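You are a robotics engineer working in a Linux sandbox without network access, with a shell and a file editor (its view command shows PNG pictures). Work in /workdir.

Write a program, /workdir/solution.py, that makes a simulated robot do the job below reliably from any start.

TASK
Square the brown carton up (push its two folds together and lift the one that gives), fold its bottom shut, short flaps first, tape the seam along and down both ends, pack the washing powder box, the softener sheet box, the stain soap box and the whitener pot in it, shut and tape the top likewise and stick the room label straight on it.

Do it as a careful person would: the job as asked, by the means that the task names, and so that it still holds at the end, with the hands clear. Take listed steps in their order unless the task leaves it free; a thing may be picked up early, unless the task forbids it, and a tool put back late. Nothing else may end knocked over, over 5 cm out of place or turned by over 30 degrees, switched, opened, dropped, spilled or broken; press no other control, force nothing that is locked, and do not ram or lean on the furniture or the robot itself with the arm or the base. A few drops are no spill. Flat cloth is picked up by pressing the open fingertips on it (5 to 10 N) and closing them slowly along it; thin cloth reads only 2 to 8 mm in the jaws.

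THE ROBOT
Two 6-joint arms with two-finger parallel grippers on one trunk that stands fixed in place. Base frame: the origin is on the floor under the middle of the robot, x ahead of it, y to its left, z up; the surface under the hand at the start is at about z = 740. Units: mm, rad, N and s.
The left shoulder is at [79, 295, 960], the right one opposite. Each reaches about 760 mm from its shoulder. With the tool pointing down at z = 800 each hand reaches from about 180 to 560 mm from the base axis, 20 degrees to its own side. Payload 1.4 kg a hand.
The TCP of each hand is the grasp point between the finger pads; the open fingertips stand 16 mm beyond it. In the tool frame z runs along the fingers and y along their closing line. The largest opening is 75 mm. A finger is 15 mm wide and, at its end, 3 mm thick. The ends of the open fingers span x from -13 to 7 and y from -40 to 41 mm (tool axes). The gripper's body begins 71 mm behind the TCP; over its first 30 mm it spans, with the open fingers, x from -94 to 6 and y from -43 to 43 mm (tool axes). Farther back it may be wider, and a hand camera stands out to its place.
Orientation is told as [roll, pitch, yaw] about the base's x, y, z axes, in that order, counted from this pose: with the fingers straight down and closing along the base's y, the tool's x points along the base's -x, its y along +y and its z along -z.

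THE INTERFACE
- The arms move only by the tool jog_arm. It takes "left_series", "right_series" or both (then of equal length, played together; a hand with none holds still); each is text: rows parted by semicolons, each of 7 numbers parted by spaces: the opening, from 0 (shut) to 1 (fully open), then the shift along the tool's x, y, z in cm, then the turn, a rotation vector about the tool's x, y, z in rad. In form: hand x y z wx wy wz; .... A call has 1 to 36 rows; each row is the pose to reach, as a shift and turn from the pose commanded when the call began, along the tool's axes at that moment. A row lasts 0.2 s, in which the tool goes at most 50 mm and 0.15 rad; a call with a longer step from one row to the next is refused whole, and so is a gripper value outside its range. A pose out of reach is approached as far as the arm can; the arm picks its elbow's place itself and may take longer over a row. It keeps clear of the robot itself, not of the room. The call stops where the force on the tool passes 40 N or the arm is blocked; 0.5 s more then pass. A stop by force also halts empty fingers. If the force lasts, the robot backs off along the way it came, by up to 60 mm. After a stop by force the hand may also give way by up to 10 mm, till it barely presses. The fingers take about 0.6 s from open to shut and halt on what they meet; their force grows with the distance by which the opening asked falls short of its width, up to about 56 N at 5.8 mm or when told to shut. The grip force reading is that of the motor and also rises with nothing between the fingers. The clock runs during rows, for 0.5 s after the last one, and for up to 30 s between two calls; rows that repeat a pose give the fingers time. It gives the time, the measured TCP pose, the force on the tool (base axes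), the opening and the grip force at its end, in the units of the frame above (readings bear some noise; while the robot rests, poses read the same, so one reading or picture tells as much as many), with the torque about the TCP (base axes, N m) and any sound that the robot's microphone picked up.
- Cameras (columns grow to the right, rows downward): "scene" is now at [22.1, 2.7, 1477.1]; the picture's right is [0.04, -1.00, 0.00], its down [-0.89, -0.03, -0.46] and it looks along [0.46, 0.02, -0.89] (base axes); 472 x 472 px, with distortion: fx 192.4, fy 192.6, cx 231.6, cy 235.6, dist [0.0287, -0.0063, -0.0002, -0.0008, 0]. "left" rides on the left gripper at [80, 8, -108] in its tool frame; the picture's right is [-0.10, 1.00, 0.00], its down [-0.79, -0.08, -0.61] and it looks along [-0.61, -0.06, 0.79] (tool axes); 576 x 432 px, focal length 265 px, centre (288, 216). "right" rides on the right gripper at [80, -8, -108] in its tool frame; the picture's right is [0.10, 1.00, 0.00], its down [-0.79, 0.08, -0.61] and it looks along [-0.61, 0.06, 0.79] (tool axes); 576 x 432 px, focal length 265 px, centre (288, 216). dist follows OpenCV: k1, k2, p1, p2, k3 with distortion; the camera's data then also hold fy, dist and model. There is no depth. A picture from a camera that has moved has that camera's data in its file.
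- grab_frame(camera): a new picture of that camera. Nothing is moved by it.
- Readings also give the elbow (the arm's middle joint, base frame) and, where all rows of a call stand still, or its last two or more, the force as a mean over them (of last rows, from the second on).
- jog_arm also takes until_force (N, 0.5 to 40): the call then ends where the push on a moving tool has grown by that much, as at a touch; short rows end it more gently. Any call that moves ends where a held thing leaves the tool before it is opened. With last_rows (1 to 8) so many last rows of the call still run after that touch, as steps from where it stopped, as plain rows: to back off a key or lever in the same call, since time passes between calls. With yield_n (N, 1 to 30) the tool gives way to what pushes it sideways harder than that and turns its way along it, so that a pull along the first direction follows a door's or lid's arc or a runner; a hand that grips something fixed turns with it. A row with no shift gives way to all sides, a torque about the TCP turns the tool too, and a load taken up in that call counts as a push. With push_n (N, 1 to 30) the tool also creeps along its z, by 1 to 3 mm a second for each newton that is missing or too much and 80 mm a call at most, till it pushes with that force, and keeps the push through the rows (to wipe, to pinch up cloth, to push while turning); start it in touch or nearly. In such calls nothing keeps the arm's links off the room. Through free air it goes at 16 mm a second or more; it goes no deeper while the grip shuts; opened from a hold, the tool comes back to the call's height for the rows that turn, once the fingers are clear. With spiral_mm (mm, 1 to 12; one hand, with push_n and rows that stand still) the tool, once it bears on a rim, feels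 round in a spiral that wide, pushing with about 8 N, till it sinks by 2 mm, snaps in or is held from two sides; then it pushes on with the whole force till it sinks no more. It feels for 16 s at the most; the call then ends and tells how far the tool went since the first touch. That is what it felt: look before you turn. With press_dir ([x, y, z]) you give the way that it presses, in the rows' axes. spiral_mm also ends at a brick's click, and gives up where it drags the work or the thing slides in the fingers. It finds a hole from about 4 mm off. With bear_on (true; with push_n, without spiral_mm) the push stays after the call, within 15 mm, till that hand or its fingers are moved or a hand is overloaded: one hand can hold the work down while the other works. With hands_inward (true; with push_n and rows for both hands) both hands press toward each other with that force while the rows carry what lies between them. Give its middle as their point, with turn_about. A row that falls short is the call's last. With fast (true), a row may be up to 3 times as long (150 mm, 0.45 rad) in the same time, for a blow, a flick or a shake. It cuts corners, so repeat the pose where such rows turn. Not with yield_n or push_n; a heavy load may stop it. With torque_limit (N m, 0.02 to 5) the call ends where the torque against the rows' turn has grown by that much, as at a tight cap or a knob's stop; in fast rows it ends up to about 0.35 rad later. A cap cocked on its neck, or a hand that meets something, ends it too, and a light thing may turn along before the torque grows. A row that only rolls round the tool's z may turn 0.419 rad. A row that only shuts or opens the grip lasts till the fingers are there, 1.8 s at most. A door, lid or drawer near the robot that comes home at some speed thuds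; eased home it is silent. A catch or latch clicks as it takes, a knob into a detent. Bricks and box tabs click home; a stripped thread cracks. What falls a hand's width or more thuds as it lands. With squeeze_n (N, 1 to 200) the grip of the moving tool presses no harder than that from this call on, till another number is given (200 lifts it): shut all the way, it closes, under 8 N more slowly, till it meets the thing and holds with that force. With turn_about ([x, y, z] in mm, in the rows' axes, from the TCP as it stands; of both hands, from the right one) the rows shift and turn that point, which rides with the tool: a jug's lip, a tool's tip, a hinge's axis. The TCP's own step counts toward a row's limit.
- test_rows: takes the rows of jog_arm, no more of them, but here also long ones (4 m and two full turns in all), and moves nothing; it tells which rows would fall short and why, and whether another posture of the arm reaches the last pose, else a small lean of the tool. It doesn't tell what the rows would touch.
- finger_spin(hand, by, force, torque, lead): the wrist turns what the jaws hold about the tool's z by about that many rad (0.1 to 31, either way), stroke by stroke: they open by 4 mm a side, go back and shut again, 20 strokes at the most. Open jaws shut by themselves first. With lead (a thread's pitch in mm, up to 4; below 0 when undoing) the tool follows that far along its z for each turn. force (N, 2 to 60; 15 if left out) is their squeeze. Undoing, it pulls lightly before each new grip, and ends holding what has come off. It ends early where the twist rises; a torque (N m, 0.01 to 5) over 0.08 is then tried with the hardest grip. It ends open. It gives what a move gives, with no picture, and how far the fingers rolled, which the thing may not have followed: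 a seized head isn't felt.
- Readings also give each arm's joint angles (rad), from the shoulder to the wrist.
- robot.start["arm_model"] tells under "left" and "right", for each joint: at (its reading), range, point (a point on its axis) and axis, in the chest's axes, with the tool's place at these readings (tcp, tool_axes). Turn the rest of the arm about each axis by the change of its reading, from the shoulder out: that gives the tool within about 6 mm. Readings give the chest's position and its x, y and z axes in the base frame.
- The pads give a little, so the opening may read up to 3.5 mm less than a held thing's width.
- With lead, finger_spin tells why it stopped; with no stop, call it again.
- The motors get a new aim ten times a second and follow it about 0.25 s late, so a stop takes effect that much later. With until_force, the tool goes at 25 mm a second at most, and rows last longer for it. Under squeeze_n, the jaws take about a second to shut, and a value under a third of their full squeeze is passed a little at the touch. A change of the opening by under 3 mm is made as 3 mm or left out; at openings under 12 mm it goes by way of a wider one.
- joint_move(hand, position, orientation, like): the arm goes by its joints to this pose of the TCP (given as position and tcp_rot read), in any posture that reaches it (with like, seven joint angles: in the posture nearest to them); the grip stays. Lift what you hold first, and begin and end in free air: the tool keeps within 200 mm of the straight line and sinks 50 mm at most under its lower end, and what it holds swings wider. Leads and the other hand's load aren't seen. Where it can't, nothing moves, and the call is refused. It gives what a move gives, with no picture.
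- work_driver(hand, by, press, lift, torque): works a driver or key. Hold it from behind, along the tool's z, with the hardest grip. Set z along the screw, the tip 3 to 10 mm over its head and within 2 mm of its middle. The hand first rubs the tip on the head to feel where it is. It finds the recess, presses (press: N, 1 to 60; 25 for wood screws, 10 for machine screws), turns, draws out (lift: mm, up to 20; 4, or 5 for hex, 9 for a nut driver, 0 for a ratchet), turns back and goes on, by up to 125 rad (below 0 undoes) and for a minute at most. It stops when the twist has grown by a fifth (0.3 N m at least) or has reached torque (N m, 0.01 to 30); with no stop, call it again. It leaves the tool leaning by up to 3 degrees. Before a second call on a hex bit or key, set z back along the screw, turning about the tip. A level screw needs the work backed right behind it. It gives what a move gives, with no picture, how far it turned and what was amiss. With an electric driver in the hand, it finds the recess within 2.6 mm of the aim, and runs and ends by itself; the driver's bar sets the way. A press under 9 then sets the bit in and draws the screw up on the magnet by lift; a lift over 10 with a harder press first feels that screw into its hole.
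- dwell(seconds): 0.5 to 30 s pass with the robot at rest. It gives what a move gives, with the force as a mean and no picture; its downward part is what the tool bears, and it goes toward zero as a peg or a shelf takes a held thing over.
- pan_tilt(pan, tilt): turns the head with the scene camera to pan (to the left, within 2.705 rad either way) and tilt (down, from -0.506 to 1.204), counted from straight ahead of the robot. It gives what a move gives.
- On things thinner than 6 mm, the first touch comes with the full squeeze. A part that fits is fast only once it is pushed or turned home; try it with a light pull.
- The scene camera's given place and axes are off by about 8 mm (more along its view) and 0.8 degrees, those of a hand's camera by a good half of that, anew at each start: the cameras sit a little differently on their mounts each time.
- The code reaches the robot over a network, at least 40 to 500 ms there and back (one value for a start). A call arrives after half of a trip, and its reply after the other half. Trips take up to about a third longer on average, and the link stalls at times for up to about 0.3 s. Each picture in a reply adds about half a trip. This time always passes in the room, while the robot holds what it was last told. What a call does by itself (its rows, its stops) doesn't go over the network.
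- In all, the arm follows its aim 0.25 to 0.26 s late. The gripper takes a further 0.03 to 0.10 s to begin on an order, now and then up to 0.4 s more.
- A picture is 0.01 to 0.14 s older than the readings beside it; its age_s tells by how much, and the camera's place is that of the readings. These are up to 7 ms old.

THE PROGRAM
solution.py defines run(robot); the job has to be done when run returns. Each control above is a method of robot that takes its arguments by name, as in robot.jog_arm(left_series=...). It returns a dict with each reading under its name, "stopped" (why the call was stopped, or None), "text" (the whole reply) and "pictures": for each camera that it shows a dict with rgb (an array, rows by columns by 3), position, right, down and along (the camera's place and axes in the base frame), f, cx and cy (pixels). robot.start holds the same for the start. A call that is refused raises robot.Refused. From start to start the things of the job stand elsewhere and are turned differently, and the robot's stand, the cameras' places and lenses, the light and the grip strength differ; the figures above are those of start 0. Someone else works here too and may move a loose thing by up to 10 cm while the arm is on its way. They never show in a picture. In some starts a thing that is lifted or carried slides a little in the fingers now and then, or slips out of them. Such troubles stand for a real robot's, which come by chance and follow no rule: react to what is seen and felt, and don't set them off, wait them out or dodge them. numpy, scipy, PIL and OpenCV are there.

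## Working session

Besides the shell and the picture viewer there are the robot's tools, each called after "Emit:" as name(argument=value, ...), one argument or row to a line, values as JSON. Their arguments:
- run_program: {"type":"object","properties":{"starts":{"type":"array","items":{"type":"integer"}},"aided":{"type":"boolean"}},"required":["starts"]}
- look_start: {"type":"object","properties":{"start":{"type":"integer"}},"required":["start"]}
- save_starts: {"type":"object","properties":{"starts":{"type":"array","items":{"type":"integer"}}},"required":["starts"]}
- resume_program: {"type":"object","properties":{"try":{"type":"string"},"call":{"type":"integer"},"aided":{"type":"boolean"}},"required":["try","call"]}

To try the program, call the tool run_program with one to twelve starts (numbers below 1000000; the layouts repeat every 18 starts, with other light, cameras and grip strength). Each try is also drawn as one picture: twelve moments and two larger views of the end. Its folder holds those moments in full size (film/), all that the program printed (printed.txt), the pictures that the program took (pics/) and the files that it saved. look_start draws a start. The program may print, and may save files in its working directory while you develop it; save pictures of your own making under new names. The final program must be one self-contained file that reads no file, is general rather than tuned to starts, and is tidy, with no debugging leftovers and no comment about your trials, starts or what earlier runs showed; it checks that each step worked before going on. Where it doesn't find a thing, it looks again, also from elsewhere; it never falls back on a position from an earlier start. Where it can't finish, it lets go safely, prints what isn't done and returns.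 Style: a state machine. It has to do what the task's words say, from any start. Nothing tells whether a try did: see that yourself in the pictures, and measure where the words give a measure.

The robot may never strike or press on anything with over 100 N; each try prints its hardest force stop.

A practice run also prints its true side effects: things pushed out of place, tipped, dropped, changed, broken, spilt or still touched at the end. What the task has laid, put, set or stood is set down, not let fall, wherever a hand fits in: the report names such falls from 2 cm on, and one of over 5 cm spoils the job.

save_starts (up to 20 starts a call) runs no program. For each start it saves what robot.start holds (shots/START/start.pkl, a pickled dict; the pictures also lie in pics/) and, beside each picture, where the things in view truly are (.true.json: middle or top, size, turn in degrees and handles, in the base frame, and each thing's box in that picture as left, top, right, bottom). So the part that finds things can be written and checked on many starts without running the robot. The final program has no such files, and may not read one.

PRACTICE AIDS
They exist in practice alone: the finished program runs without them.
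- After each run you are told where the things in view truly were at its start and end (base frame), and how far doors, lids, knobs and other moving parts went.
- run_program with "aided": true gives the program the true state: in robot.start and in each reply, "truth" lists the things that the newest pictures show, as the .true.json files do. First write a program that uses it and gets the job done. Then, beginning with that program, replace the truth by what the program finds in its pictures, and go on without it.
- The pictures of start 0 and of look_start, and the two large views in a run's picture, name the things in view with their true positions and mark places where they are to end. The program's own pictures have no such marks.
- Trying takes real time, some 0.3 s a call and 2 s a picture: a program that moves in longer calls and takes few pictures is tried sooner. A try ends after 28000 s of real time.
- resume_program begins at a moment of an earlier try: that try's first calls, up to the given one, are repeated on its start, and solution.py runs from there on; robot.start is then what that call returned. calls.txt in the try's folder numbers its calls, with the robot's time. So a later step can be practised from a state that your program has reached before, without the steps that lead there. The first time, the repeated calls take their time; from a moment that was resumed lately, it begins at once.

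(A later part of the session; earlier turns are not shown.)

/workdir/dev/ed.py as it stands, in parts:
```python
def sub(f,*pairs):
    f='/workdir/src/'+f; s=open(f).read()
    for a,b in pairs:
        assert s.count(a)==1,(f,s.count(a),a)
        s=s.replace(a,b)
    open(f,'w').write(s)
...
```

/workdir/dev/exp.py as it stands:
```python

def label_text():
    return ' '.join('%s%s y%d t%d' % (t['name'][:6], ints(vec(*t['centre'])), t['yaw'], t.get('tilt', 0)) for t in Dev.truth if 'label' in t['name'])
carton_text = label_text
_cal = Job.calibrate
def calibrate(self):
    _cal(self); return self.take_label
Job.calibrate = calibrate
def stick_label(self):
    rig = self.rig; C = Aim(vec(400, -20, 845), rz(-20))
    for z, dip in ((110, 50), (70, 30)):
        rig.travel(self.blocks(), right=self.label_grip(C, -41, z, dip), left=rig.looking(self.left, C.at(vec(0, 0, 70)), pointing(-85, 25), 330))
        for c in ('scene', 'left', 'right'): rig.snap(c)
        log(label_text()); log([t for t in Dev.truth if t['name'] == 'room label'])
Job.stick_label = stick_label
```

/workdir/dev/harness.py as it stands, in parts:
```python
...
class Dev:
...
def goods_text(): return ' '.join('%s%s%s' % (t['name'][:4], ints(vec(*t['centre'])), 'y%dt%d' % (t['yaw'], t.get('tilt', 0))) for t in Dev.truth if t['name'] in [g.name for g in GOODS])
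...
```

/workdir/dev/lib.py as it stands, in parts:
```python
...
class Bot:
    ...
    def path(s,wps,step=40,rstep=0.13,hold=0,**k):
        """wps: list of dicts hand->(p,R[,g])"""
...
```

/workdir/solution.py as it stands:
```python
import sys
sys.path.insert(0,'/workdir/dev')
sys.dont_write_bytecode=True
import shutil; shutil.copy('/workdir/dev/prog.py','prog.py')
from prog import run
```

View /workdir/runs/143_start82/pics/435_left.png

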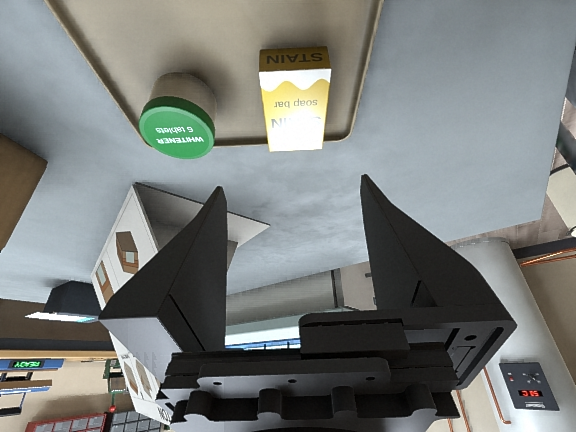

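```bash
cd /workdir; cat src/c_rig.py; ls dev; sed -n 1,200p dev/build.py
```

```text
# ---------------------------------------------------------------- the robot

ROW_SHIFT, ROW_TURN, ROWS_PER_CALL = 48.0, 0.145, 36
HEAD_TILT = 1.1
ARM_MARGIN = 35
# Ways round things: so high over the start, so high over the goal, and there so far aside and back.
DETOURS = ((0, 0, 0, 0), (70, 0, 0, 0), (0, 70, 0, 0), (70, 70, 0, 0), (60, 60, 110, 0), (140, 140, 0, 0),
           (110, 0, 0, 90), (0, 110, 0, 90), (120, 120, 200, 0), (0, 120, 200, 0), (120, 0, 200, 0))


class Rig:
    """Moves both arms in true coordinates and takes pictures with the true camera poses."""

    def __init__(self, robot):
        self.robot = robot
        self.left, self.right = Arm('left', 1, robot.start), Arm('right', -1, robot.start)
        self.arms = {'left': self.left, 'right': self.right}
        self.scene_error = np.zeros(6)
        self.whites = {}
        self.fixed = [PLATFORM, MAST]
        self.heard = Counter()
        self.unsure = set()
        self.settings = {}

    def call(self, control, **arguments):
        try:
            reply = getattr(self.robot, control)(**arguments)
        except self.robot.Refused as refusal:
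            raise Trouble(f'{control} was refused: {refusal}')
        if 'left_position' in reply:
            for arm in self.arms.values():
                arm.read(reply)
        for line in reply['text'].split('\n'):
            if line.startswith('heard'):
                self.heard.update(line.replace(',', ' ').split()[1:])
        return reply

    def wait(self, seconds):
        self.call('dwell', seconds=seconds)

    def move(self, pace=40, rows=1, hold=1, gliding=False, **aims):
        """Go straight from aim to aim, by at most pace mm a row and in at least so many rows for each.

        The jaws go to their new opening at once or, gliding, along with the hand.
        """
        aims = {name: way if isinstance(way, list) else [way] for name, way in aims.items()}
        last = {name: self.arms[name].aim for name in aims}
        for name in aims:
            self.arms[name].extra = np.zeros(3)
        steps = []
        for targets in zip(*aims.values()):
            targets = {name: replace(aim, gap=last[name].gap) if aim.gap is None else aim
                       for name, aim in zip(aims, targets)}
            count = max([rows] + [int(np.ceil(max(norm(aim.p - last[name].p) / pace,
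                                                  norm(to_rotvec(last[name].R.T @ aim.R)) / 0.12)))
                                  for name, aim in targets.items()])
            steps += [{name: last[name].towards(aim, (k + 1) / count, gliding) for name, aim in targets.items()}
                      for k in range(count)]
            last = targets
        self.play(steps + steps[-1:] * hold)

    def play(self, steps):
        """Send steps, each a dict of aims, as rows."""
        for step in steps:
            for name, aim in step.items():
                if joints_for(self.arms[name].side, aim.p, aim.R)[1] < -0.12:
                    raise Trouble(f'the {name} hand cannot reach {np.round(aim.p)}')
        for _ in range(8):
            steps = self.send(steps)
            if not steps:
                return
        raise Trouble('the arms keep stopping')

    def send(self, steps):
        """Play steps and give back those that are left after a harmless stop."""
        arms = [self.arms[name] for name in steps[0]]
        rows, last = [], [Aim(*arm.sent) for arm in arms]
        for index, step in enumerate(steps):
            poses = [Aim(*arm.command(step[arm.name]), step[arm.name].gap) for arm in arms]
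            count = int(max(max(norm(b.p - a.p) / ROW_SHIFT, norm(to_rotvec(a.R.T @ b.R)) / ROW_TURN)
                            for a, b in zip(last, poses))) + 1
            rows += [(index, [a.towards(b, (k + 1) / count) for a, b in zip(last, poses)]) for k in range(count)]
            last = poses
        for first in range(0, len(rows), ROWS_PER_CALL):
            part = rows[first:first + ROWS_PER_CALL]
            series = {}
            for i, arm in enumerate(arms):
                p, R = arm.sent
                series[arm.name + '_series'] = '; '.join(
                    ' '.join(f'{value:.5f}' for value in (min(1, poses[i].gap / OPEN), *((poses[i].p - p) @ R / 10),
                                                          *to_rotvec(R.T @ poses[i].R))) for _, poses in part)
            reply = self.call('jog_arm', **series, **self.settings)
            self.settings = {}
            for arm, pose in zip(arms, part[-1][1]):
                arm.sent, arm.aim = (pose.p, pose.R), steps[part[-1][0]][arm.name]
            if 'out of reach' in reply['text']:
                self.unsure.update(arm.name for arm in arms)
            if reply['stopped']:
                for arm in arms:
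                    arm.start_afresh(arm.aim.gap)
                    self.unsure.add(arm.name)
                if 'left the tool' not in reply['text']:
                    raise Trouble(f'the arm was stopped: {reply["stopped"]}')
                row = int(reply['text'].split('stopped in row ')[1].split()[0].strip(':;,'))
                return steps[part[min(row, len(part)) - 1][0]:]
        return []

    def grip(self, arm, force=200):
        """Shut a hand where it is, with no more than that force from now on."""
        self.settings = dict(squeeze_n=force)
        self.move(rows=6, **{arm.name: replace(arm.aim, gap=PINCH)})

    def track(self, rows=2, pressing=False, beside=(), **aims):
        """Go to aims, making up for the distance by which each hand has lagged; gives the worst lag.

        A hand that is pressing lags along its force for a good reason. Aims beside them are sent as they are.
        """
        extras = {name: self.arms[name].extra for name in aims}
        self.move(rows=rows, hold=0, gliding=True, **dict(beside),
                  **{name: aim.shifted(extras[name]) for name, aim in aims.items()})
        worst = 0
        for name, aim in aims.items():
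            arm, force = self.arms[name], aim.load[:3]
            lag = aim.at(arm.work_point) - arm.now().at(arm.work_point)
            if pressing and force.any():
                lag -= unit(force) * (lag @ unit(force))
            arm.extra = np.clip(extras[name] + 0.6 * lag, -30, 30)
            worst = max(worst, norm(lag))
        return worst

    def follow(self, repeats=0, rows=2, pressing=False, patience=0, holder=None, **aims):
        """Track aims one after another. Where the hands lag, the last one is repeated, and with patience any.

        A holder is the hand that keeps the work in place. It gives under the push, and the aims go along with it.
        """
        stations, beside, drift = list(zip(*aims.values())), {}, np.zeros(3)
        held = holder.staying() if holder else None
        for targets in stations:
            last = targets is stations[-1] and repeats
            for _ in range(1 + (repeats if last else patience)):
                if holder:
                    force = held.load[:3] - 0.6 * targets[0].load[:3] * (1, 1, 0)
                    beside = {holder.name: put(held.at(TIP), held.R, held.gap, force)}
                shifted = {name: aim.shifted(drift) for name, aim in zip(aims, targets)}
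                lag = self.track(rows, pressing, beside, **shifted)
                if holder:
                    drift = (holder.now().at(TIP) - held.at(TIP)) * (1, 1, 0)
                if max(lag, 0.8 * norm(drift)) > 32:
                    raise Trouble('something is in the way of a hand')
                if lag < (3 if last else 8):
                    break
        return drift

    def resync(self, arm):
        """Make sure which pose the robot takes as commanded. Near to its own body, that has to wait."""
        arm.start_afresh(arm.aim.gap)
        with suppress(Trouble):
            self.call('joint_move', hand=arm.name, position=arm.told[0].tolist(), orientation=arm.told[1].tolist(),
                      like=np.insert(arm.q, 2, 0).tolist())
            self.unsure.discard(arm.name)

    def route(self, arm, stations, count):
        """Aims along straight lines in joint angles."""
        angles = np.array([joints_for(arm.side, aim.p, aim.R)[0] for aim in stations])
        way = np.r_[0, np.cumsum(np.abs(np.diff(angles, axis=0) * (2.5, 2.5, 2, 1, 1, 1)).max(1) + 1e-6)]
        count = count or max(2, int(way[-1] / 0.11) + 1)
        return [Aim(*chain(arm.side, vec(*(np.interp(s, way, column) for column in angles.T)))[2:], stations[-1].gap)
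                for s in np.linspace(0, way[-1], count + 1)[1:]]

    def plan(self, goals, blocks):
        """Routes that keep clear of the blocks and of the other arm, and by how much they fall short of that."""
        blocks = self.fixed + blocks
        weights = [2] + [0.65 if block is PLATFORM else 1 for block in blocks]
        starts = {name: arm.aim.slack() for name, arm in self.arms.items()}

        def rooms(step):
            poses = {**starts, **step}
            apart = ball_gap(*(self.arms[name].balls(poses[name]) for name in poses)) - ARM_MARGIN
            return np.hstack([apart] + [self.arms[name].clearances(step[name], blocks) * weights for name in step])

        needed = np.minimum(25, np.minimum(rooms({name: starts[name] for name in goals}), rooms(goals)) - 4)
        best = None
        for rise, fall, aside, back in DETOURS:
            stations = {}
            for name, goal in goals.items():
                out = vec(-back, self.arms[name].side * aside, 0)
                stations[name] = [starts[name], starts[name].shifted(UP * rise + out * (rise > 0)),
                                  goal.shifted(UP * fall + out * (fall > 0)), goal]
            count = max(len(self.route(self.arms[name], way, 0)) for name, way in stations.items())
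            routes = {name: self.route(self.arms[name], way, count) for name, way in stations.items()}
            spare = min((rooms(dict(zip(routes, step))) - needed).min() for step in zip(*routes.values()))
            if best is None or spare > best[0]:
                best = spare, routes
            if spare >= 0:
                break
        return best

    def travel(self, blocks, **goals):
        """Bring hands through free air to their goals."""
        for name in self.unsure & set(goals):
            self.resync(self.arms[name])
        spare, routes = self.plan(goals, blocks)
        if spare < -12 and len(goals) > 1:
            for name in sorted(goals, key=lambda n: -self.plan({n: goals[n]}, blocks)[0]):
                self.travel(blocks, **{name: goals[name]})
        elif spare < -20:
            raise Trouble(f'no free way for the {list(goals)[0]} hand')
        else:
            self.move(pace=45, **routes)

    def snap(self, camera):
        """A picture as the robot gives it, with the robot's own parts marked."""
        view = View(self.call('grab_frame', camera=camera)['pictures'][camera])
        if camera == 'scene':
            view.mounted = view.position, view.axes
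            seen = view.nudged(self.scene_error)
        else:
            arm = self.arms[camera]
            _, _, p, R = chain(arm.side, arm.q)
            view.angles = arm.q - PLAY * arm.way
            view.mounted = (view.position - p) @ R, R.T @ view.axes
            seen = self.hand_view(arm, view, arm.offset, arm.mount)
        solids = [grid(np.linspace(-100, 150, 6), np.linspace(-425, 425, 30), (860, 890))]
        for arm in self.arms.values():
            now = arm.now()
            solids += arm.hand_parts(now)[:4 if arm.name == camera else 5]
            for link in arm.link_balls(now).reshape(3, 7, 4)[:0 if arm.name == camera else 3]:
                solids.append((link[:, None, :3] + link[:, None, 3:] * grid(*[(-0.8, 0.8)] * 3)).reshape(-1, 3))
        seen.hide(solids, 2 if camera == 'scene' else 6)
        seen.white = self.whites.get(camera, seen.white)
        return seen

    @staticmethod
    def hand_view(arm, view, offset, mount):
        _, _, p, R = chain(arm.side, view.angles + offset)
        return view.posed(p + R @ view.mounted[0], R @ view.mounted[1]).nudged(mount)

    @staticmethod
    def looking(arm, target, R, distance, angle=17):
        """The aim that shows a target to the hand's camera, clear of the fingers."""
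        return put(target, R, OPEN, point=arm.camera() + distance * vec(-sin(angle), 0, cos(angle)))

    def parked(self, name):
        side = self.arms[name].side
        return Aim(vec(230, 480 * side, 1000), tool(0, 0, 40 * side))

__pycache__
build.py
col.py
dry.py
dry2.py
ed.py
exp.py
fit.py
frc.py
gun.py
harness.py
lg.py
lg2.py
lib.py
lib0.py
mont.py
off.py
prog.py
st.py
stubs.py
tl.py
vis.py
"""build.py [final | STOP_AT] [exp]: writes solution.py"""
import sys,glob
src=''.join(open(f).read() for f in sorted(glob.glob('/workdir/src/[a-y]_*.py')))
args=sys.argv[1:]; exp=open('/workdir/dev/exp.py').read() if 'exp' in args else ''
arg=([a for a in args if a!='exp' and ':' not in a]+[''])[0]; faults=([a for a in args if ':' in a]+[''])[0]
if arg=='final': out=src+open('/workdir/src/z_run.py').read()
else:
    open('/workdir/dev/prog.py','w').write(src+open('/workdir/dev/harness.py').read().replace('@STOP@',arg).replace('@FAULTS@',faults)+exp)
    out="import sys\nsys.path.insert(0,'/workdir/dev')\nsys.dont_write_bytecode=True\nimport shutil; shutil.copy('/workdir/dev/prog.py','prog.py')\nfrom prog import run\n"
open('/workdir/solution.py','w').write(out)
```

```bash
cd /workdir; cat dev/harness.py
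```

```text
# ================================================================ practice harness
import glob, os, pickle, sys, time, traceback
np.set_printoptions(precision=1, suppress=True, linewidth=220)
DRY = bool(os.environ.get('DRY'))
STOP_AT = os.environ.get('STOP_AT') or '@STOP@'
LOG = None
def log(*a):
    print(*a, file=LOG, flush=True)
class Dev:
    loud = not os.environ.get('FROM')
    plays = 0; n = 0; truth = []; pics = 0; job = None; clock = 0; reply = None; step = ''; data = []
def T(name):
    for t in Dev.truth:
        if t['name'] in (name, 'brown carton ' + name): return t
def carton_text():
    o = []; head = ''
    for t in Dev.truth:
        n = t['name']
        if n.startswith('brown carton ') and 'now' in t:
            k = ''.join(w[0] if w != 'bottom' else 'B' for w in n.split()[2:]); v = t['now']
            if k == 'bw': k, v = 'lw', 180 - v
            if k == 'rw': k = 'lw'
            if abs(v) > 2.5 and not any(x.startswith(k + '=') for x in o): o.append('%s=%d' % (k, v))
    f, b, l, r = T('brown carton'), T('back wall'), T('left wall'), T('right wall')
    if f and b: head = 'mid(%d,%d,%d)' % tuple((vec(*f['centre']) + vec(*b['centre'])) / 2)
    elif l and r: head = 'mid(%d,%d,%d)' % tuple((vec(*l['centre']) + vec(*r['centre'])) / 2)
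    else: head = ' '.join('%s(%d,%d,%d)' % (k, *t['centre']) for k, t in zip('FBLR', (f, b, l, r)) if t)
    if f: head += ' y%d t%d' % (f['yaw'], f['tilt'])
    if Dev.job and 'label' in Dev.step:
        o = ['%s%s y%d t%d %s' % (t['name'][:6], ints(vec(*t['centre'])), t['yaw'], t.get('tilt', 0), ints(t.get('foot_top_z', []))) for t in Dev.truth if t['name'] == 'room label']
    return head + ' ' + ' '.join(sorted(o))
def true_gun(model):
    t = T('red tape gun')
    if not t or 'handles' not in t: return None
    from scipy.optimize import least_squares
    c, h = vec(*t['centre']), vec(*t['handles'][0])
    def f(w):
        R = from_rotvec(w) @ model.R
        return np.r_[c + R @ vec(-93, -17.5, 0) - h, 2 * (np.degrees(np.arccos(np.clip(R[2, 2], -1, 1))) - t['tilt']), w * 3]
    return Aim(c, from_rotvec(least_squares(f, np.zeros(3)).x) @ model.R)
def ints(v): return str(np.round(v).astype(int).tolist()).replace(' ', '')
def pushed(arm, point):
    places, axes, p, R = chain(arm.side, arm.q + arm.offset); now = Aim(p, R)
    tau = STIFFNESS * (joints_for(arm.side, *arm.sent)[0] - arm.q - arm.friction * arm.way) - (axes * np.cross(now.at(arm.weight_at) - places, arm.weight * UP)).sum(1) / 1000
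    J = np.cross(axes, now.at(point) - places) / 1000; w = 1 / (STIFFNESS * arm.friction)
    return np.linalg.lstsq(np.vstack([J * w[:, None], np.eye(3) / 10]), np.r_[tau * w, 0, 0, 0], rcond=None)[0]
def gun_text():
    job = Dev.job; arm = job.right; g = arm.now().carry(job.hold); t = true_gun(g); C = job.carton; a = arm.aim.carry(job.hold)
    loc = lambda p: (p - C.centre) @ C.R - LID * UP
    s = 'G%s b%.0f roll%.0f f%s' % (ints(job.roller_now()), np.degrees(np.arctan2(-g.R[2, 0], g.R[2, 1])), -np.degrees(np.arcsin((t or g).R[2, 2])), ints(pushed(arm, job.hold.at(ROLLER)) @ C.R))
    if t: s += ' true%s' % ints(loc(t.at(ROLLER)))
    return s
def caller():
    for f in traceback.extract_stack()[::-1]:
        if f.name in vars(Job) and f.name not in ('steer',) and not f.name.startswith('_'): return '%s:%d' % (f.name[:9], f.lineno)
    return 'exp'
_call = Rig.call
def call(self, control, **a):
    r = _call(self, control, **a); Dev.n += 1
    if 'truth' in r: Dev.truth = r['truth']
    if 'left_position' in r: Dev.reply = {k: v for k, v in r.items() if k not in ('pictures', 'truth')}; Dev.clock = r.get('clock', 0)
    extra = [l[:140] for l in r['text'].split('\n') if not l.startswith(('stops so far', 'clock', 'left_', 'right_', 'left joints', 'right joints', 'chest', 'head'))]
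    if control == 'jog_arm' and not DRY: Dev.pending = True
    Dev.last = control, [h for h in self.arms if h + '_series' in a], extra
    if control != 'jog_arm' and control != 'grab_frame' and not DRY: log(Dev.n, caller(), control, a.get('camera', ''), carton_text() if control == 'dwell' else '')
    elif extra and not DRY: log('  #', Dev.n, extra)
    return r
Rig.call = call
_play = Rig.play
FAULTS = [f.split(':') for f in (os.environ.get('FAULTS') or '@FAULTS@').split(',') if ':' in f]
def play(self, steps):
    Dev.plays += 1
    for f in FAULTS:
        if f[0] == Dev.step and int(f[1]) == Dev.plays: FAULTS.remove(f); raise Trouble('injected')
    if DRY: dry_check(self, steps)
    try: _play(self, steps)
    finally:
        if not DRY:
            for h in steps[0]:
                a = self.arms[h]; Dev.data.append((Dev.n, caller(), h, joints_for(a.side, *a.sent)[0], a.q.copy(), a.way.copy(), a.friction.copy(), a.aim.load.copy(), a.weight, a.force.copy(), len(steps)))
        if not DRY and not caller().startswith(('calibrate', 'park', 'stand_bac')):
            o = []
            for h in steps[0]:
                arm = self.arms[h]; n, a = arm.now(), arm.aim
                o.append('%s%s e%s r%.0f w%.0f F%.0f' % (h[0], np.round(n.at(TIP)).astype(int).tolist(), np.round(n.at(TIP) - a.at(TIP)).astype(int).tolist(), np.degrees(norm(to_rotvec(n.R @ a.R.T))), arm.width, norm(arm.force)))
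            if Dev.job.hold is not None and 'right' in steps[0]: o[-1 if list(steps[0])[-1] == 'right' else 0] = gun_text()
            log(Dev.n, caller(), *[x.replace(', ', ',') for x in o], carton_text())
Rig.play = play
def dry_check(rig, steps):
    job = Dev.job; o = []
    for h in steps[0]:
        arm = rig.arms[h]; m = [joints_for(arm.side, s[h].p, s[h].R)[1] for s in steps]; r = [min((b.distance(B[:, :3]) - B[:, 3]).min() for b in rig.fixed) for B in (arm.balls(s[h]) for s in steps)]
        if min(m) < .06: i = int(np.argmin(m)); o.append('%s ik %.2f@%d/%d %s' % (h[0], min(m), i, len(m), np.round(joints_for(arm.side, steps[i][h].p, steps[i][h].R)[0], 2).tolist()))
        if min(r) < 10:
            a = steps[int(np.argmin(r))][h]; L = arm.link_balls(a)[3:]
            D = np.array([[b.distance(P).min() for P in arm.hand_parts(a)][:6] + [999] * (not len(arm.carried)) + [(b.distance(L[:, :3]) - L[:, 3]).min()] for b in rig.fixed]); i, j = np.unravel_index(D.argmin(), D.shape)
            o.append('%s room %d %s-%s' % (h[0], min(r), 'ffbwcgl'[j], 'PMB'[i]))
        ghost = copy.copy(arm); ghost.carried = arm.carried[:0]; C = [Aim(*ghost.command(s[h]), s[h].gap) for s in steps]
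        r = [(PLATFORM.distance(B[:, :3]) - B[:, 3]).min() for B in map(ghost.balls, C)]
        if min(r) < 14: o.append('%s cmd %d' % (h[0], min(r)))
        if job.carton and os.environ.get('BOX'):
            r = [min((b.distance(B[:, :3]) - B[:, 3]).min() for b in job.carton.panels()[6:]) for B in (arm.balls(s[h]) for s in steps)]
            if min(r) < 10: o.append('%s box %d' % (h[0], min(r)))
    cur = {h: a.aim for h, a in rig.arms.items()}
    aa = min(ball_gap(*(rig.arms[h].balls({**cur, **s}[h]) for h in cur)) for s in steps[::2] + steps[-1:])
    if aa < 55: o.append('arms %d' % aa)
    if o and Dev.loud: print('   ', caller(), '; '.join(o))
_snap = Rig.snap
def snap(self, camera):
    v = _snap(self, camera)
    if not DRY:
        w = copy.copy(v); w.rgb = v.rgb.astype(np.uint8)
        pickle.dump((w, Dev.truth, {h: a.now() for h, a in self.arms.items()}, Dev.job.carton, Dev.job.hold), open('view_%03d_%s.pkl' % (Dev.n, camera), 'wb'))
    return v
Rig.snap = snap
_plan = Rig.plan
def plan(self, goals, blocks):
    r = _plan(self, goals, blocks)
    if r[0] < 0: (print if DRY else log)('    plan', caller(), list(goals), 'spare %.0f' % r[0])
    return r
Rig.plan = plan
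_fit = fit_outlines
def fit_outlines(scene, guess, *a, **k):
    if DRY: return Fit(np.array(guess, float), 100, 100)
    f = _fit(scene, guess, *a, **k); Dev.pics += 1; ims = []
    for view, faces, _ in scene(f.x)[:3]:
        im = cv2.resize(view.rgb[..., ::-1].astype(np.uint8), None, fx=2, fy=2, interpolation=cv2.INTER_CUBIC); P = view.project(np.vstack(faces)) * 2 + .5
        for q in faces: cv2.polylines(im, [np.int32((view.project(q) * 2 + .5) * 8)], True, (0, 255, 0), 1, cv2.LINE_AA, 3)
        c = np.clip((P.min(0) + P.max(0)) / 2, 0, im.shape[1::-1]); r = int(np.clip(np.ptp(P, axis=0).max() / 2 + 40, 110, 500))
        ims.append(cv2.resize(cv2.getRectSubPix(im, (2 * r, 2 * r), tuple(map(float, c))), (400, 400), interpolation=cv2.INTER_AREA))
    cv2.imwrite('fit_%03d_%02d_%s.jpg' % (Dev.n, Dev.pics, caller().split(':')[0]), np.hstack(ims))
    log('   fit', caller(), f.x[:33], f.matched, '/', f.expected, carton_text()); return f
_see = Job.see_carton
def see_carton(self, *a, **k):
    c, f = _see(self, *a, **k)
    if not DRY: log('   seen', c.centre, 'yaw %.1f corner %.1f' % (heading(c.R[:, 1]) - 90, c.corner), ints(c.upper), goods_text() if self.packed else '')
    return c, f
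Job.see_carton = see_carton
def goods_text(): return ' '.join('%s%s%s' % (t['name'][:4], ints(vec(*t['centre'])), 'y%dt%d' % (t['yaw'], t.get('tilt', 0))) for t in Dev.truth if t['name'] in [g.name for g in GOODS])
_sg = Job.see_good
def see_good(self, view, good):
    x = _sg(self, view, good); t = T(good.name); log('   good', good.name[:4], x, t and (t['centre'], t['yaw'])); return x
Job.see_good = see_good
def signature(r): return np.r_[r['clock'], r['left_joint angles'], r['right_joint angles']]
def run(robot):
    global LOG
    LOG = open('log.txt', 'w'); job = Dev.job = Job(robot); name = 'get_ready'; Dev.truth = robot.start.get('truth', [])
    if robot.start.get('clock', 0) > 1:
        sig = signature(robot.start); found = []
        for f in glob.glob('/workdir/runs/*/ck_*.sig'):
            s = np.loadtxt(f); found.append((abs(s - sig)[1:].max() + abs(s - sig)[0] / 100, -os.path.getmtime(f), f))
        d, _, f = min(found); print('resume', f[14:], round(d, 3))
        name, Dev.n, state, rig = pickle.load(open(f[:-4] + '.pkl', 'rb')); rig['robot'] = robot
        job.rig.__dict__.update(rig); state = {k: v for k, v in state.items() if k in vars(job)}; job.__dict__.update(state); [(a.read(robot.start), a.__dict__.setdefault('extra', np.zeros(3)), a.__dict__.setdefault('taken_at', a.aim if len(a.carried) else None), setattr(a, 'work_point', TIP if a.__dict__.get('work_point') is None else a.work_point)) for a in job.rig.arms.values()]; job.left, job.right = job.rig.left, job.rig.right
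        if isinstance(job.rig.heard, list): job.rig.heard = Counter(); name = {'tape_seam': 'tape_far_end'}.get(name, name)
    if isinstance(job.resume, str): job.resume = getattr(job, job.resume)
    step = getattr(job, {'shut_top': 'hold_far_flap', 'fold_long_top_flaps': 'fold_right_top_flap'}.get(name, name)); t0 = time.time(); marks = []
    while step and step.__name__ != STOP_AT:
        Dev.plays = 0; Dev.step = step.__name__; Dev.loud |= step.__name__ == os.environ.get('FROM')
        log('==', Dev.n, step.__name__, 'clock %.0f' % Dev.clock); marks.append('%s@%d' % (step.__name__, Dev.n))
        try: step = job.advance(step) if hasattr(job, 'advance') else step()
        except Trouble as t: print('TROUBLE', Dev.n, step.__name__, t, carton_text()); log('TROUBLE', t); break
        if step and Dev.reply and not DRY:
            f = 'ck_%03d_%s' % (Dev.n, step.__name__); np.savetxt(f + '.sig', signature(Dev.reply))
            pickle.dump((step.__name__, Dev.n, {k: v for k, v in vars(job).items() if k not in ('rig', 'left', 'right', 'brace', 'sightings', 'resume')} | {'resume': job.resume and job.resume.__name__} | {'sightings': job.sightings if len(job.sightings) < 2 else [0, 0]}, {k: v for k, v in vars(job.rig).items() if k != 'robot'}), open(f + '.pkl', 'wb'))
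    if not DRY: pickle.dump(Dev.data, open('data.pkl', 'wb'))
    open('marks.txt', 'w').write(' '.join(marks)); print(' '.join(marks if DRY else marks[-2:]), 'end@%d' % Dev.n, 'clock %.0f real %.0f' % (Dev.clock, time.time() - t0), carton_text(), 'TODO %d' % len(job.to_do))
```

```bash
cd /workdir; for d in runs/143_start*; do echo $d; awk '/fold_left_top_flap/{f=1} f' $d/log.txt | grep -E "tape_far_:185[67]" | sed -E 's/ [FBLR]\([-0-9,]+\)//g; s/ [a-z]Bf=[-0-9]+//g; s/ lw=[0-9]+//; s/tape_far_://' | cut -c1-120 | head -6; done
```

```text
runs/143_start72
573 1856 l[336,24,924] e[-1,1,0] r0 w73 F4 mid(390,-5,790) y-23 t90 btf=53 ftf=51 ltf=88 rtf=90
574 1857 l[332,27,886] e[-5,5,-3] r2 w73 F4 mid(390,-5,790) y-23 t90 btf=53 ftf=51 ltf=88 rtf=90
575 1857 l[334,24,869] e[-5,5,-7] r2 w68 F7 mid(390,-5,790) y-23 t90 btf=62 ftf=58 ltf=88 rtf=90
576 1857 l[334,25,850] e[-6,6,-11] r2 w53 F9 mid(390,-5,790) y-23 t90 btf=81 ftf=79 ltf=89
577 1857 l[334,26,840] e[-8,8,-6] r3 w46 F21 mid(390,-5,790) y-23 t90 btf=90 ftf=90 ltf=90
578 1857 l[334,25,839] e[-9,10,-6] r3 w46 F19 mid(390,-5,790) y-23 t90 btf=90 ftf=90 ltf=90
runs/143_start73
534 1856 l[337,-11,922] e[-1,3,-2] r1 w73 F7 mid(406,-21,790) y-9 t90 btf=53 ftf=50 ltf=88 rtf=91
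535 1857 l[335,-9,887] e[-3,5,-2] r1 w73 F3 mid(406,-21,790) y-9 t90 btf=53 ftf=50 ltf=88 rtf=91
536 1857 l[336,-13,871] e[-4,4,-4] r1 w68 F6 mid(406,-21,790) y-9 t90 btf=62 ftf=55 ltf=88 rtf=91
537 1857 l[337,-11,852] e[-5,7,-8] r2 w53 F9 mid(405,-21,790) y-9 t90 btf=80 ftf=76 ltf=89 rtf=91
538 1857 l[337,-10,840] e[-6,10,-5] r3 w46 F21 mid(405,-21,790) y-9 t90 btf=90 ftf=90 ltf=90
539 1857 l[336,-10,839] e[-7,13,-6] r3 w46 F18 mid(405,-21,790) y-9 t90 btf=90 ftf=90 ltf=90
runs/143_start74
538 1856 l[345,8,923] e[0,0,-1] r0 w73 F3 mid(393,-21,790) y-25 t90 btf=53 ftf=51 ltf=88 rtf=89
539 1857 l[341,11,886] e[-4,3,-3] r2 w73 F3 mid(393,-21,790) y-25 t90 btf=53 ftf=51 ltf=88 rtf=89
540 1857 l[344,9,870] e[-4,3,-6] r2 w69 F6 mid(393,-21,790) y-25 t90 btf=61 ftf=57 ltf=88 rtf=89
541 1857 l[345,11,851] e[-4,6,-9] r2 w54 F10 mid(393,-21,790) y-25 t90 btf=80 ftf=77 ltf=89 rtf=89
542 1857 l[344,12,839] e[-5,9,-7] r3 w46 F20 mid(393,-21,790) y-25 t90 btf=90 ftf=90 ltf=90 rtf=90
543 1857 l[345,12,839] e[-5,12,-7] r3 w46 F19 mid(393,-21,790) y-25 t90 btf=90 ftf=90 ltf=90 rtf=90
runs/143_start75
548 1856 l[331,20,922] e[-1,1,-2] r0 w74 F5 mid(399,-2,790) y-17 t90 btf=53 ftf=51 ltf=87 rtf=87
549 1857 l[329,22,883] e[-4,4,-6] r1 w74 F3 mid(399,-2,790) y-17 t90 btf=53 ftf=51 ltf=87 rtf=87
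550 1857 l[330,20,870] e[-4,3,-7] r2 w68 F6 mid(399,-2,790) y-17 t90 btf=61 ftf=57 ltf=87 rtf=88
551 1857 l[330,22,851] e[-6,6,-11] r2 w53 F8 mid(399,-2,790) y-17 t90 btf=80 ftf=77 ltf=89 rtf=89
552 1857 l[328,23,839] e[-9,9,-9] r3 w46 F21 mid(399,-2,790) y-17 t90 btf=90 ftf=90 ltf=90
553 1857 l[328,23,839] e[-11,11,-9] r4 w46 F18 mid(399,-2,790) y-17 t90 btf=90 ftf=90 ltf=90
runs/143_start77
517 1856 l[340,11,922] e[-1,2,-2] r1 w73 F7 mid(411,-9,790) y-19 t90 btf=53 ftf=50 ltf=88 rtf=91
518 1857 l[336,15,883] e[-5,6,-6] r2 w73 F3 mid(411,-9,790) y-19 t90 btf=53 ftf=50 ltf=88 rtf=91
519 1857 l[339,12,870] e[-5,5,-7] r2 w68 F6 mid(411,-9,790) y-19 t90 btf=61 ftf=57 ltf=88 rtf=91
520 1857 l[339,12,851] e[-6,7,-11] r2 w54 F9 mid(410,-10,790) y-19 t90 btf=80 ftf=78 ltf=89 rtf=91
521 1857 l[339,14,840] e[-8,10,-8] r3 w46 F21 mid(410,-10,790) y-19 t90 btf=90 ftf=90 ltf=90
522 1857 l[339,13,840] e[-8,12,-7] r4 w46 F17 mid(410,-10,790) y-19 t90 btf=90 ftf=90 ltf=90
runs/143_start78
581 1856 l[349,18,924] e[-2,1,0] r0 w73 F3 mid(414,-20,790) y-25 t90 btf=53 ftf=51 ltf=88 rtf=90
582 1857 l[346,20,886] e[-5,3,-3] r1 w73 F3 mid(414,-20,790) y-25 t90 btf=53 ftf=51 ltf=88 rtf=90
583 1857 l[348,18,871] e[-6,2,-5] r2 w68 F6 mid(414,-20,790) y-25 t90 btf=60 ftf=58 ltf=88 rtf=90
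584 1857 l[348,21,851] e[-7,6,-10] r2 w54 F10 mid(413,-20,790) y-25 t90 btf=80 ftf=77 ltf=89 rtf=90
585 1857 l[348,22,839] e[-9,9,-7] r3 w46 F18 mid(413,-20,790) y-25 t90 btf=90 ftf=90 ltf=90
586 1857 l[348,21,839] e[-10,11,-7] r4 w46 F16 mid(413,-20,790) y-25 t90 btf=90 ftf=90 ltf=90
runs/143_start82
runs/143_start85
543 1856 l[332,15,926] e[-1,0,2] r0 w73 F4 mid(399,-7,790) y-21 t90 btf=53 ftf=50 ltf=88 rtf=94
544 1857 l[327,21,884] e[-6,6,-5] r2 w73 F2 mid(399,-7,790) y-21 t90 btf=53 ftf=50 ltf=88 rtf=94
545 1857 l[331,15,871] e[-6,3,-6] r1 w68 F6 mid(399,-7,790) y-21 t90 btf=60 ftf=59 ltf=88 rtf=94
546 1857 l[332,18,852] e[-6,5,-10] r2 w54 F10 mid(399,-8,790) y-21 t90 btf=80 ftf=78 ltf=89 rtf=94
547 1857 l[331,19,840] e[-8,8,-7] r3 w46 F19 mid(399,-8,790) y-21 t90 btf=90 ftf=90 ltf=90
548 1857 l[331,19,840] e[-9,10,-7] r3 w46 F18 mid(399,-8,790) y-21 t90 btf=90 ftf=90 ltf=90
runs/143_start86
525 1856 l[339,17,919] e[-1,3,-5] r1 w73 F8 mid(411,-7,790) y-22 t90 btf=53 ftf=51 ltf=88 rtf=90
526 1857 l[335,19,883] e[-5,5,-6] r2 w73 F3 mid(411,-7,790) y-22 t90 btf=53 ftf=51 ltf=88 rtf=90
527 1857 l[339,16,871] e[-5,4,-7] r2 w68 F7 mid(411,-7,790) y-22 t90 btf=60 ftf=57 ltf=88 rtf=90
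528 1857 l[339,17,853] e[-6,6,-10] r2 w54 F9 mid(410,-8,790) y-21 t90 btf=78 ftf=76 ltf=89 rtf=90
529 1857 l[337,18,839] e[-8,8,-9] r3 w46 F18 mid(410,-8,790) y-21 t90 btf=90 ftf=90 ltf=90
530 1857 l[338,18,839] e[-10,11,-9] r4 w46 F16 mid(410,-8,790) y-21 t90 btf=90 ftf=90 ltf=90
runs/143_start87
517 1856 l[336,23,921] e[-2,1,-3] r1 w74 F2 mid(393,-6,790) y-25 t90 btf=53 ftf=50 ltf=88 rtf=89
518 1857 l[332,26,885] e[-6,4,-4] r2 w74 F2 mid(393,-6,790) y-25 t90 btf=53 ftf=50 ltf=88 rtf=89
519 1857 l[335,23,870] e[-6,3,-7] r2 w68 F5 mid(393,-6,790) y-25 t90 btf=61 ftf=59 ltf=88 rtf=89
520 1857 l[338,25,850] e[-6,6,-11] r2 w53 F10 mid(393,-6,790) y-25 t90 btf=81 ftf=78 ltf=89 rtf=89
521 1857 l[337,27,840] e[-6,9,-7] r3 w46 F21 mid(393,-6,790) y-25 t90 btf=90 ftf=90 ltf=90
522 1857 l[337,27,839] e[-6,12,-7] r3 w46 F19 mid(393,-6,790) y-25 t90 btf=90 ftf=90 ltf=90
runs/143_start88
515 1856 l[335,18,921] e[0,2,-3] r1 w73 F6 mid(396,-3,790) y-19 t90 btf=53 ftf=51 ltf=88 rtf=88
516 1857 l[331,22,883] e[-4,6,-6] r2 w73 F3 mid(396,-3,790) y-19 t90 btf=53 ftf=51 ltf=88 rtf=88
517 1857 l[333,18,870] e[-4,5,-7] r2 w68 F7 mid(396,-3,790) y-19 t90 btf=60 ftf=57 ltf=88 rtf=88
518 1857 l[333,19,851] e[-5,7,-11] r2 w54 F10 mid(396,-3,790) y-19 t90 btf=78 ftf=77 ltf=89 rtf=89
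519 1857 l[332,20,838] e[-7,9,-9] r3 w46 F20 mid(396,-3,790) y-19 t90 btf=90 ftf=90 ltf=90
520 1857 l[333,19,839] e[-8,11,-9] r3 w46 F17 mid(396,-3,790) y-19 t90 btf=90 ftf=90 ltf=90
runs/143_start89
```

```bash
cd /workdir; for d in runs/143_start*; do echo -n "$d: "; grep -E "fit see_good:2058" $d/log.txt | sed -E 's/ +fit see_good:2058 //; s/\] .*/]/' | tr -s ' ' | tr '\n' ' '; echo; done; grep -n "def fit_outlines" -A62 src/b_see.py
```

```text
runs/143_start72: [408.6 394.4 -34.6 -5.2] [359. 324.7 -34.8 -2.6] [340.9 225.9 54.7 -2.3] [351.7 229. 53.3 -2.5] [272.1 271.7 -90. -4.7] [269.1 261.5 -92.1 -2.8] 
runs/143_start73: [504.2 230.4 -42.2 -4.5] [559.5 294.6 -42.1 -3.2] [587.6 395.2 47.6 -2.6] [656.1 333.7 -89.4 -3.9] 
runs/143_start74: [439.2 281.4 -60.3 -6.4] [364.6 239.3 -60.5 -3.6] [306.4 158.8 29.4 -4.5] [263.1 230.1 -93.9 -4.3] 
runs/143_start75: [405.9 238.9 -77.3 -6.2] [322.4 220.9 -77.6 -3.7] [395.2 227.8 -75.1 -3.6] [240.4 161.4 12.6 -3.6] [222.7 244.8 -91. -2.1] 
runs/143_start77: [522.4 288.2 -87. -5.3] [608.7 294.6 -87.1 -1.5] [699.9 342.5 2.7 -1.8] [707.2 253. -89.1 -1.6] 
runs/143_start78: [549.1 454.1 -20. -3.1] [518.9 373.3 -20. -3.2] [528. 272.5 69.8 -0.5] [450.3 301.2 -88.3 -8. ] [541.4 310.5 -86.4 -5.2] 
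runs/143_start82: [446.6 341.1 55.7 -5.7] [517.1 292.7 55.8 -3.4] [620.2 276.7 -33.9 -6.1] 
runs/143_start85: [381. 212.6 -20.7 -4.4] [409.6 294. -20.4 -2.8] [398.2 396.2 69.2 -2.6] [481.3 365. -89.7 -2.9] 
runs/143_start86: [540.2 276.3 -79.9 -7.5] [455.3 261.2 -80.2 -4.5] [373. 204.6 9.3 -3.6] [361.1 287.1 -88.8 -7.7] 
runs/143_start87: [416.6 298.8 -87. -5.2] [501.5 306.3 -86.8 -3.7] [590.6 357.6 3.2 -5.6] [597.8 270.9 -87.2 -5.4] 
runs/143_start88: [557.8 195.7 38.5 -5.1] [502.3 260.1 38.6 -3.5] [413.8 302.4 -51.4 -4.1] [481.6 357.4 -89.8 -6.6] 
runs/143_start89: 
198:def fit_outlines(scene, guess, spread, reaches, also=None):
199-    """Fit parameters x so that the outlines of scene(x), a list of (view, faces, colour), lie on the edges seen.
200-
201-    spread is how far x may be from the guess, reaches are the search widths (px) of the rounds, and also(x)
202-    may give further misses.
203-    """
204-    guess, spread = np.asarray(guess, float), np.asarray(spread, float)
205-    x = guess.copy()
206-    for reach in reaches:
207-        edges = [Edges(*item, reach) for item in scene(x)]
208-
209-        def misses(values):
210-            parts = [e.misses(view, faces) for e, (view, faces, _) in zip(edges, scene(values))]
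211-            return np.concatenate(parts + ([also(values)] if also else []))
212-
213-        now = misses(x)
214-        slopes = np.column_stack([(misses(x + step) - now) * 100 for step in np.diag(spread) / 100])
215-        step, noise = np.zeros(len(x)), max(1.2, reach / 4)
216-        for _ in range(6):
217-            weights = 1 / (1 + ((now + slopes @ step) / noise) ** 2) / noise ** 2
218-            step = -np.linalg.solve(slopes.T @ (weights[:, None] * slopes) + np.eye(len(x)),
219-                                    slopes.T @ (weights * now) + (x - guess) / spread)
220-        x = x + step * spread
221-    return Fit(x, int((np.abs(misses(x)) < 1.6).sum()), sum(e.expected for e in edges))
222-
223-
224-def best_overlap(scene, candidates):
225-    """The candidate whose faces cover most of their colour and least else."""
226-    def gain(x):
227-        total = 0.0
228-        for view, faces, colour in scene(x):
229-            inside = (view.paint(faces) > view.hidden)
230-            total += (view.share(colour)[inside] - 0.5).sum() / view.focal[0] ** 2
231-        return total
232-    return max(candidates, key=gain)
233-
234-
235-def fingertips(views):
236-    """The pixels of the two open fingertips, which stay dark in all pictures of one hand's camera."""
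237-    brightest = np.max([view.rgb.mean(2) for view in views], axis=0)
238-    tips = []
239-    for left in (175, 321):
240-        window = brightest[150:225, left:left + 80]
241-        dark = window < (np.percentile(window, 70) + np.percentile(window, 4)) / 2
242-        labels = cv2.connectedComponents(dark.astype(np.uint8))[1]
243-        rows, columns = np.nonzero(labels == np.bincount(labels[-1], dark[-1]).argmax())
244-        tips.append((left + columns[rows <= rows.min() + 3].mean(), 150 + rows.min()))
245-    return np.array(tips)
246-
247-
248-# ---------------------------------------------------------------- shapes
249-
250-LONG, SHORT, HEIGHT, FLAP, CARD = 220.0, 150.0, 96.0, 75.0, 3.3
251-NEAR, FAR, RIGHT, LEFT = range(4)
252-
253-
254-def placed(faces, origin, R):
255-    return [origin + face @ R.T for face in faces]
256-
257-
258-def strip(half, y0, z0, y1, z1):
259-    return np.array([(-half, y0, z0), (half, y0, z0), (half, y1, z1), (-half, y1, z1)])
260-
```

```bash
cd /workdir; python - <<'E'
import sys; sys.path.insert(0,'dev')
from ed import sub
sub('dev/harness.py',("    return head + ' ' + ' '.join(sorted(o))","    if Dev.job and Dev.step in ('pick_good', 'shift_good'): return goods_text()\n    return head + ' ' + ' '.join(sorted(o))"))
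E
cat dev/ed.py; python dev/build.py stow_good; grep -n "def put" -B1 -A8 src/a_core.py; grep -n "def tool" -A6 src/a_core.py; grep -n "def pointing" -A6 src/a_core.py; grep -n "def room" -A8 src/a_core.py; grep -n "def place_flat" -A40 src/d_job.py
```

```text
def sub(f,*pairs):
    f='/workdir/src/'+f; s=open(f).read()
    for a,b in pairs:
        assert s.count(a)==1,(f,s.count(a),a)
        s=s.replace(a,b)
    open(f,'w').write(s)
def cut(f,a,b,new):
    f='/workdir/src/'+f; s=open(f).read(); i=s.index(a); j=s.index(b,i) if b else len(s)
    open(f,'w').write(s[:i]+new+s[j:])
187-
188:def put(place, R, gap=None, force=(0, 0, 0), point=TIP):
189-    """The aim that has a point of the tool at a place, pushing there with a force."""
190-    lever = R @ point
191-    return Aim(place - lever, R, gap, np.r_[force, np.cross(lever / 1000, force)])
192-
193-
194-class Arm:
195-    """One arm: its calibration, and the commands that make its soft joints go where they should."""
196-
95:def tool(roll=0, pitch=0, yaw=0):
96-    return rz(yaw) @ ry(pitch) @ rx(roll) @ DOWN
97-
98-
99-def pointing(azimuth, dip, roll=0):
100-    """Tool axes with the fingers towards azimuth and dip below level; roll 0 has the camera below."""
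101-    return rz(azimuth) @ ry(dip - 90) @ DOWN @ rz(roll)
99:def pointing(azimuth, dip, roll=0):
100-    """Tool axes with the fingers towards azimuth and dip below level; roll 0 has the camera below."""
101-    return rz(azimuth) @ ry(dip - 90) @ DOWN @ rz(roll)
102-
103-
104-# ---------------------------------------------------------------- arms
105-
276:    def room(self, aim, blocks=()):
277-        return self.clearances(aim, blocks).min()
278-
279-
280-FINGER = np.array([(x, y, z) for z in (16, 5, -12, -30, -55, -71) for k in [min(1, (16 - z) / 71)]
281-                   for x in (7, -3 - 27 * k, -13 - 52 * k) for y in (0, 3 + 22 * k)])
282-BODY = grid((-94, -44, 6), (-43, 0, 43), (-101, -86, -71))
283-WRIST = np.array([(-44 + 33 * cos(a), 33 * sin(a), z) for a in range(0, 360, 45) for z in (-120, -145, -170, -195)])
284-CAMERA_BOX = np.vstack([grid((-15, 15), (-15, 15), (-28, 0)) @ ry(-38).T, [(-25, 0, -10), (-50, 0, -17)]])
235:    def place_flat(self):
236-        """Slide the flat carton under two fingertips to where there is room to open it."""
237-        goal = self.opening_place()
238-        self.spot = vec(*self.free_place(vec(400, -35), (0, 30), [(-125, -100, 135, 100)]), TABLE)
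239-        for _ in range(10):
240-            x, y, yaw = self.flat
241-            if np.abs(goal - (x, y)).max() < 12 and abs(yaw) < 3:
242-                return self.open_carton if len(self.sightings) > 1 else self.calibrate
243-            turn, start = float(np.clip(-yaw, -28, 28)), vec(x, y, TABLE)
244-            ahead = float(np.clip((400 - x) / 2, -35, 55))
245-
246-            def tips(t, height, press=0):
247-                aims = {}
248-                for name, arm in self.rig.arms.items():
249-                    first = start + rz(-turn / 2) @ vec(ahead, arm.side * 100, 0)
250-                    last = vec(*goal, TABLE) + rz(turn / 2) @ vec(ahead, arm.side * 100, 0)
251-                    force = press * (0.5 * (t > 0) * unit(last - first) - UP)
252-                    R = tool(0, -10, turn * (t - 0.5) - arm.side * 10)
253-                    aims[name] = put(first + (last - first) * t + UP * height, R, CLOSED, force)
254-                return aims
255-
256-            self.rig.travel(self.blocks(), **tips(0, 100))
257-            self.rig.move(**tips(0, 25))
258-            self.rig.move(rows=3, **tips(0, 11, 6))
259-            self.rig.move(pace=15, rows=2, hold=2, **tips(1, 11, 6))
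260-            self.rig.move(rows=2, hold=0, **tips(1, 14))
261-            self.rig.move(rows=3, hold=0, **tips(1, 100))
262-            self.stand_back()
263-            self.find_flat()
264-        raise Trouble('the flat carton does not slide')
265-
266-    def stand_back(self, *names):
267-        """Take hands out of the view from above."""
268-        goals = {}
269-        for name in names or self.rig.arms:
270-            arm = self.rig.arms[name]
271-            goals[name] = Aim(vec(370, self.spot[1] + arm.side * 290, 960), tool(0, -15, -10 * arm.side))
272-        self.rig.travel(self.blocks(), **goals)
273-
274-    def open_carton(self):
275-        """Push the two folds together, lift the left one and bring it up until the tube stands on a short wall.Traceback (most recent call last):
  File "<stdin>", line 3, in <module>
  File "/workdir/dev/ed.py", line 2, in sub
    f='/workdir/src/'+f; s=open(f).read()
                           ~~~~^^^
FileNotFoundError: [Errno 2] No such file or directory: '/workdir/src/dev/harness.py'
```

Emit:
resume_program(
  try="143_start82",
  call=392,
  aided=true,
)

```text
start 82: the program ran to its end; ended at 1044 s after 73 calls; force stops 0; side effects: none; picture: runs/144_start82/film.png
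truly, at the start (base frame, mm): brown carton middle [440.0, -88.0, 742.0], turned -70.0 degrees; washing powder box middle [458.0, 327.0, 760.0], turned -125.0 degrees; brown carton inside top [401.0, -102.0, 818.0], turned -70.0 degrees; softener sheet box middle [528.0, 278.0, 757.0], turned -125.0 degrees; stain soap box middle [627.0, 260.0, 757.0], turned -125.0 degrees; whitener pot middle [577.0, 190.0, 764.0], turned -125.0 degrees; room label middle [722.0, -501.0, 815.0], turned -92.0 degrees; brown carton left bottom flap middle [351.0, -84.0, 748.0], turned to 0.0 degrees (shut 90.0, open 0.0); brown carton front bottom flap middle [359.0, -118.0, 742.0], turned to 0.0 degrees (shut 90.0, open 0.0); brown carton back bottom flap middle [412.0, -258.0, 751.0], turned to 0.0 degrees (shut 90.0, open 0.0); brown carton left wall middle [428.0, -55.0, 748.0], turned to 2.0 degrees (shut 90.0, open 0.0); brown carton back wall middle [493.0, -228.0, 751.0], turned to 178.0 degrees (shut 90.0, open 0.0); brown carton left top flap middle [505.0, -26.0, 748.0], turned to 0.0 degrees (shut 90.0, open 0.0); brown carton front top flap middle [521.0, -57.0, 742.0], turned to 0.0 degrees (shut 90.0, open 0.0); brown carton back top flap middle [574.0, -198.0, 751.0], turned to 0.0 degrees (shut 90.0, open 0.0); goods tray middle [530.0, 276.0, 746.0], turned -125.0 degrees
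truly, at the end (base frame, mm): brown carton middle [430.0, 53.0, 790.0], turned -20.0 degrees; washing powder box middle [404.0, 19.0, 762.0], turned 161.0 degrees; brown carton inside top [403.0, -19.0, 748.0], turned -20.0 degrees; softener sheet box middle [385.0, -46.0, 759.0], turned 160.0 degrees; stain soap box middle [600.0, 252.0, 757.0], turned -125.0 degrees; whitener pot middle [577.0, 190.0, 764.0], turned -125.0 degrees; room label middle [722.0, -501.0, 815.0], turned -92.0 degrees; red tape gun middle [377.0, -479.0, 769.0], turned 45.0 degrees; goods tray middle [530.0, 276.0, 746.0], turned -125.0 degrees; brown carton back top flap middle [383.0, -93.0, 876.0], turned to 1.0 degrees (shut 90.0, open 0.0)
truly, parts that move: brown carton left bottom flap turns from 90 (shut) to 0 (open) degrees: 0 at the start, -18.2 to 153.3 on the way, 89.9 at the end; brown carton front bottom flap turns from 90 (shut) to 0 (open) degrees: 0 at the start, -13.9 to 90.5 on the way, 90.2 at the end; brown carton back bottom flap turns from 90 (shut) to 0 (open) degrees: 0 at the start, -0.3 to 90.5 on the way, 90.2 at the end; brown carton left wall turns from 90 (shut) to 0 (open) degrees: 2 at the start, 2 to 135 on the way, 87.4 at the end; brown carton back wall turns from 90 (shut) to 0 (open) degrees: 178 at the start, 45 to 178 on the way, 92.6 at the end; brown carton left top flap turns from 90 (shut) to 0 (open) degrees: 0 at the start, -99.8 to 0.4 on the way, -57.4 at the end; brown carton front top flap turns from 90 (shut) to 0 (open) degrees: 0 at the start, -1.1 to 3.7 on the way, 0.2 at the end; brown carton back top flap turns from 90 (shut) to 0 (open) degrees: 0 at the start, -0.5 to 3.4 on the way, 1 at the end
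resume 143_start82/ck_392_pick_good.sig 0.011
pick_good: a finger came down on the stain soap box
pick_good: the stain soap box is out of reach
pick_good: the stain soap box is out of reach
pick_good: the stain soap box is out of reach
pick_good: the stain soap box is out of reach
pick_good: the stain soap box is out of reach
pick_good: the stain soap box is out of reach
back_off@457 give_up@461 end@465 clock 1044 real 177 F(430,53,790) y-20 t90  TODO 4
```

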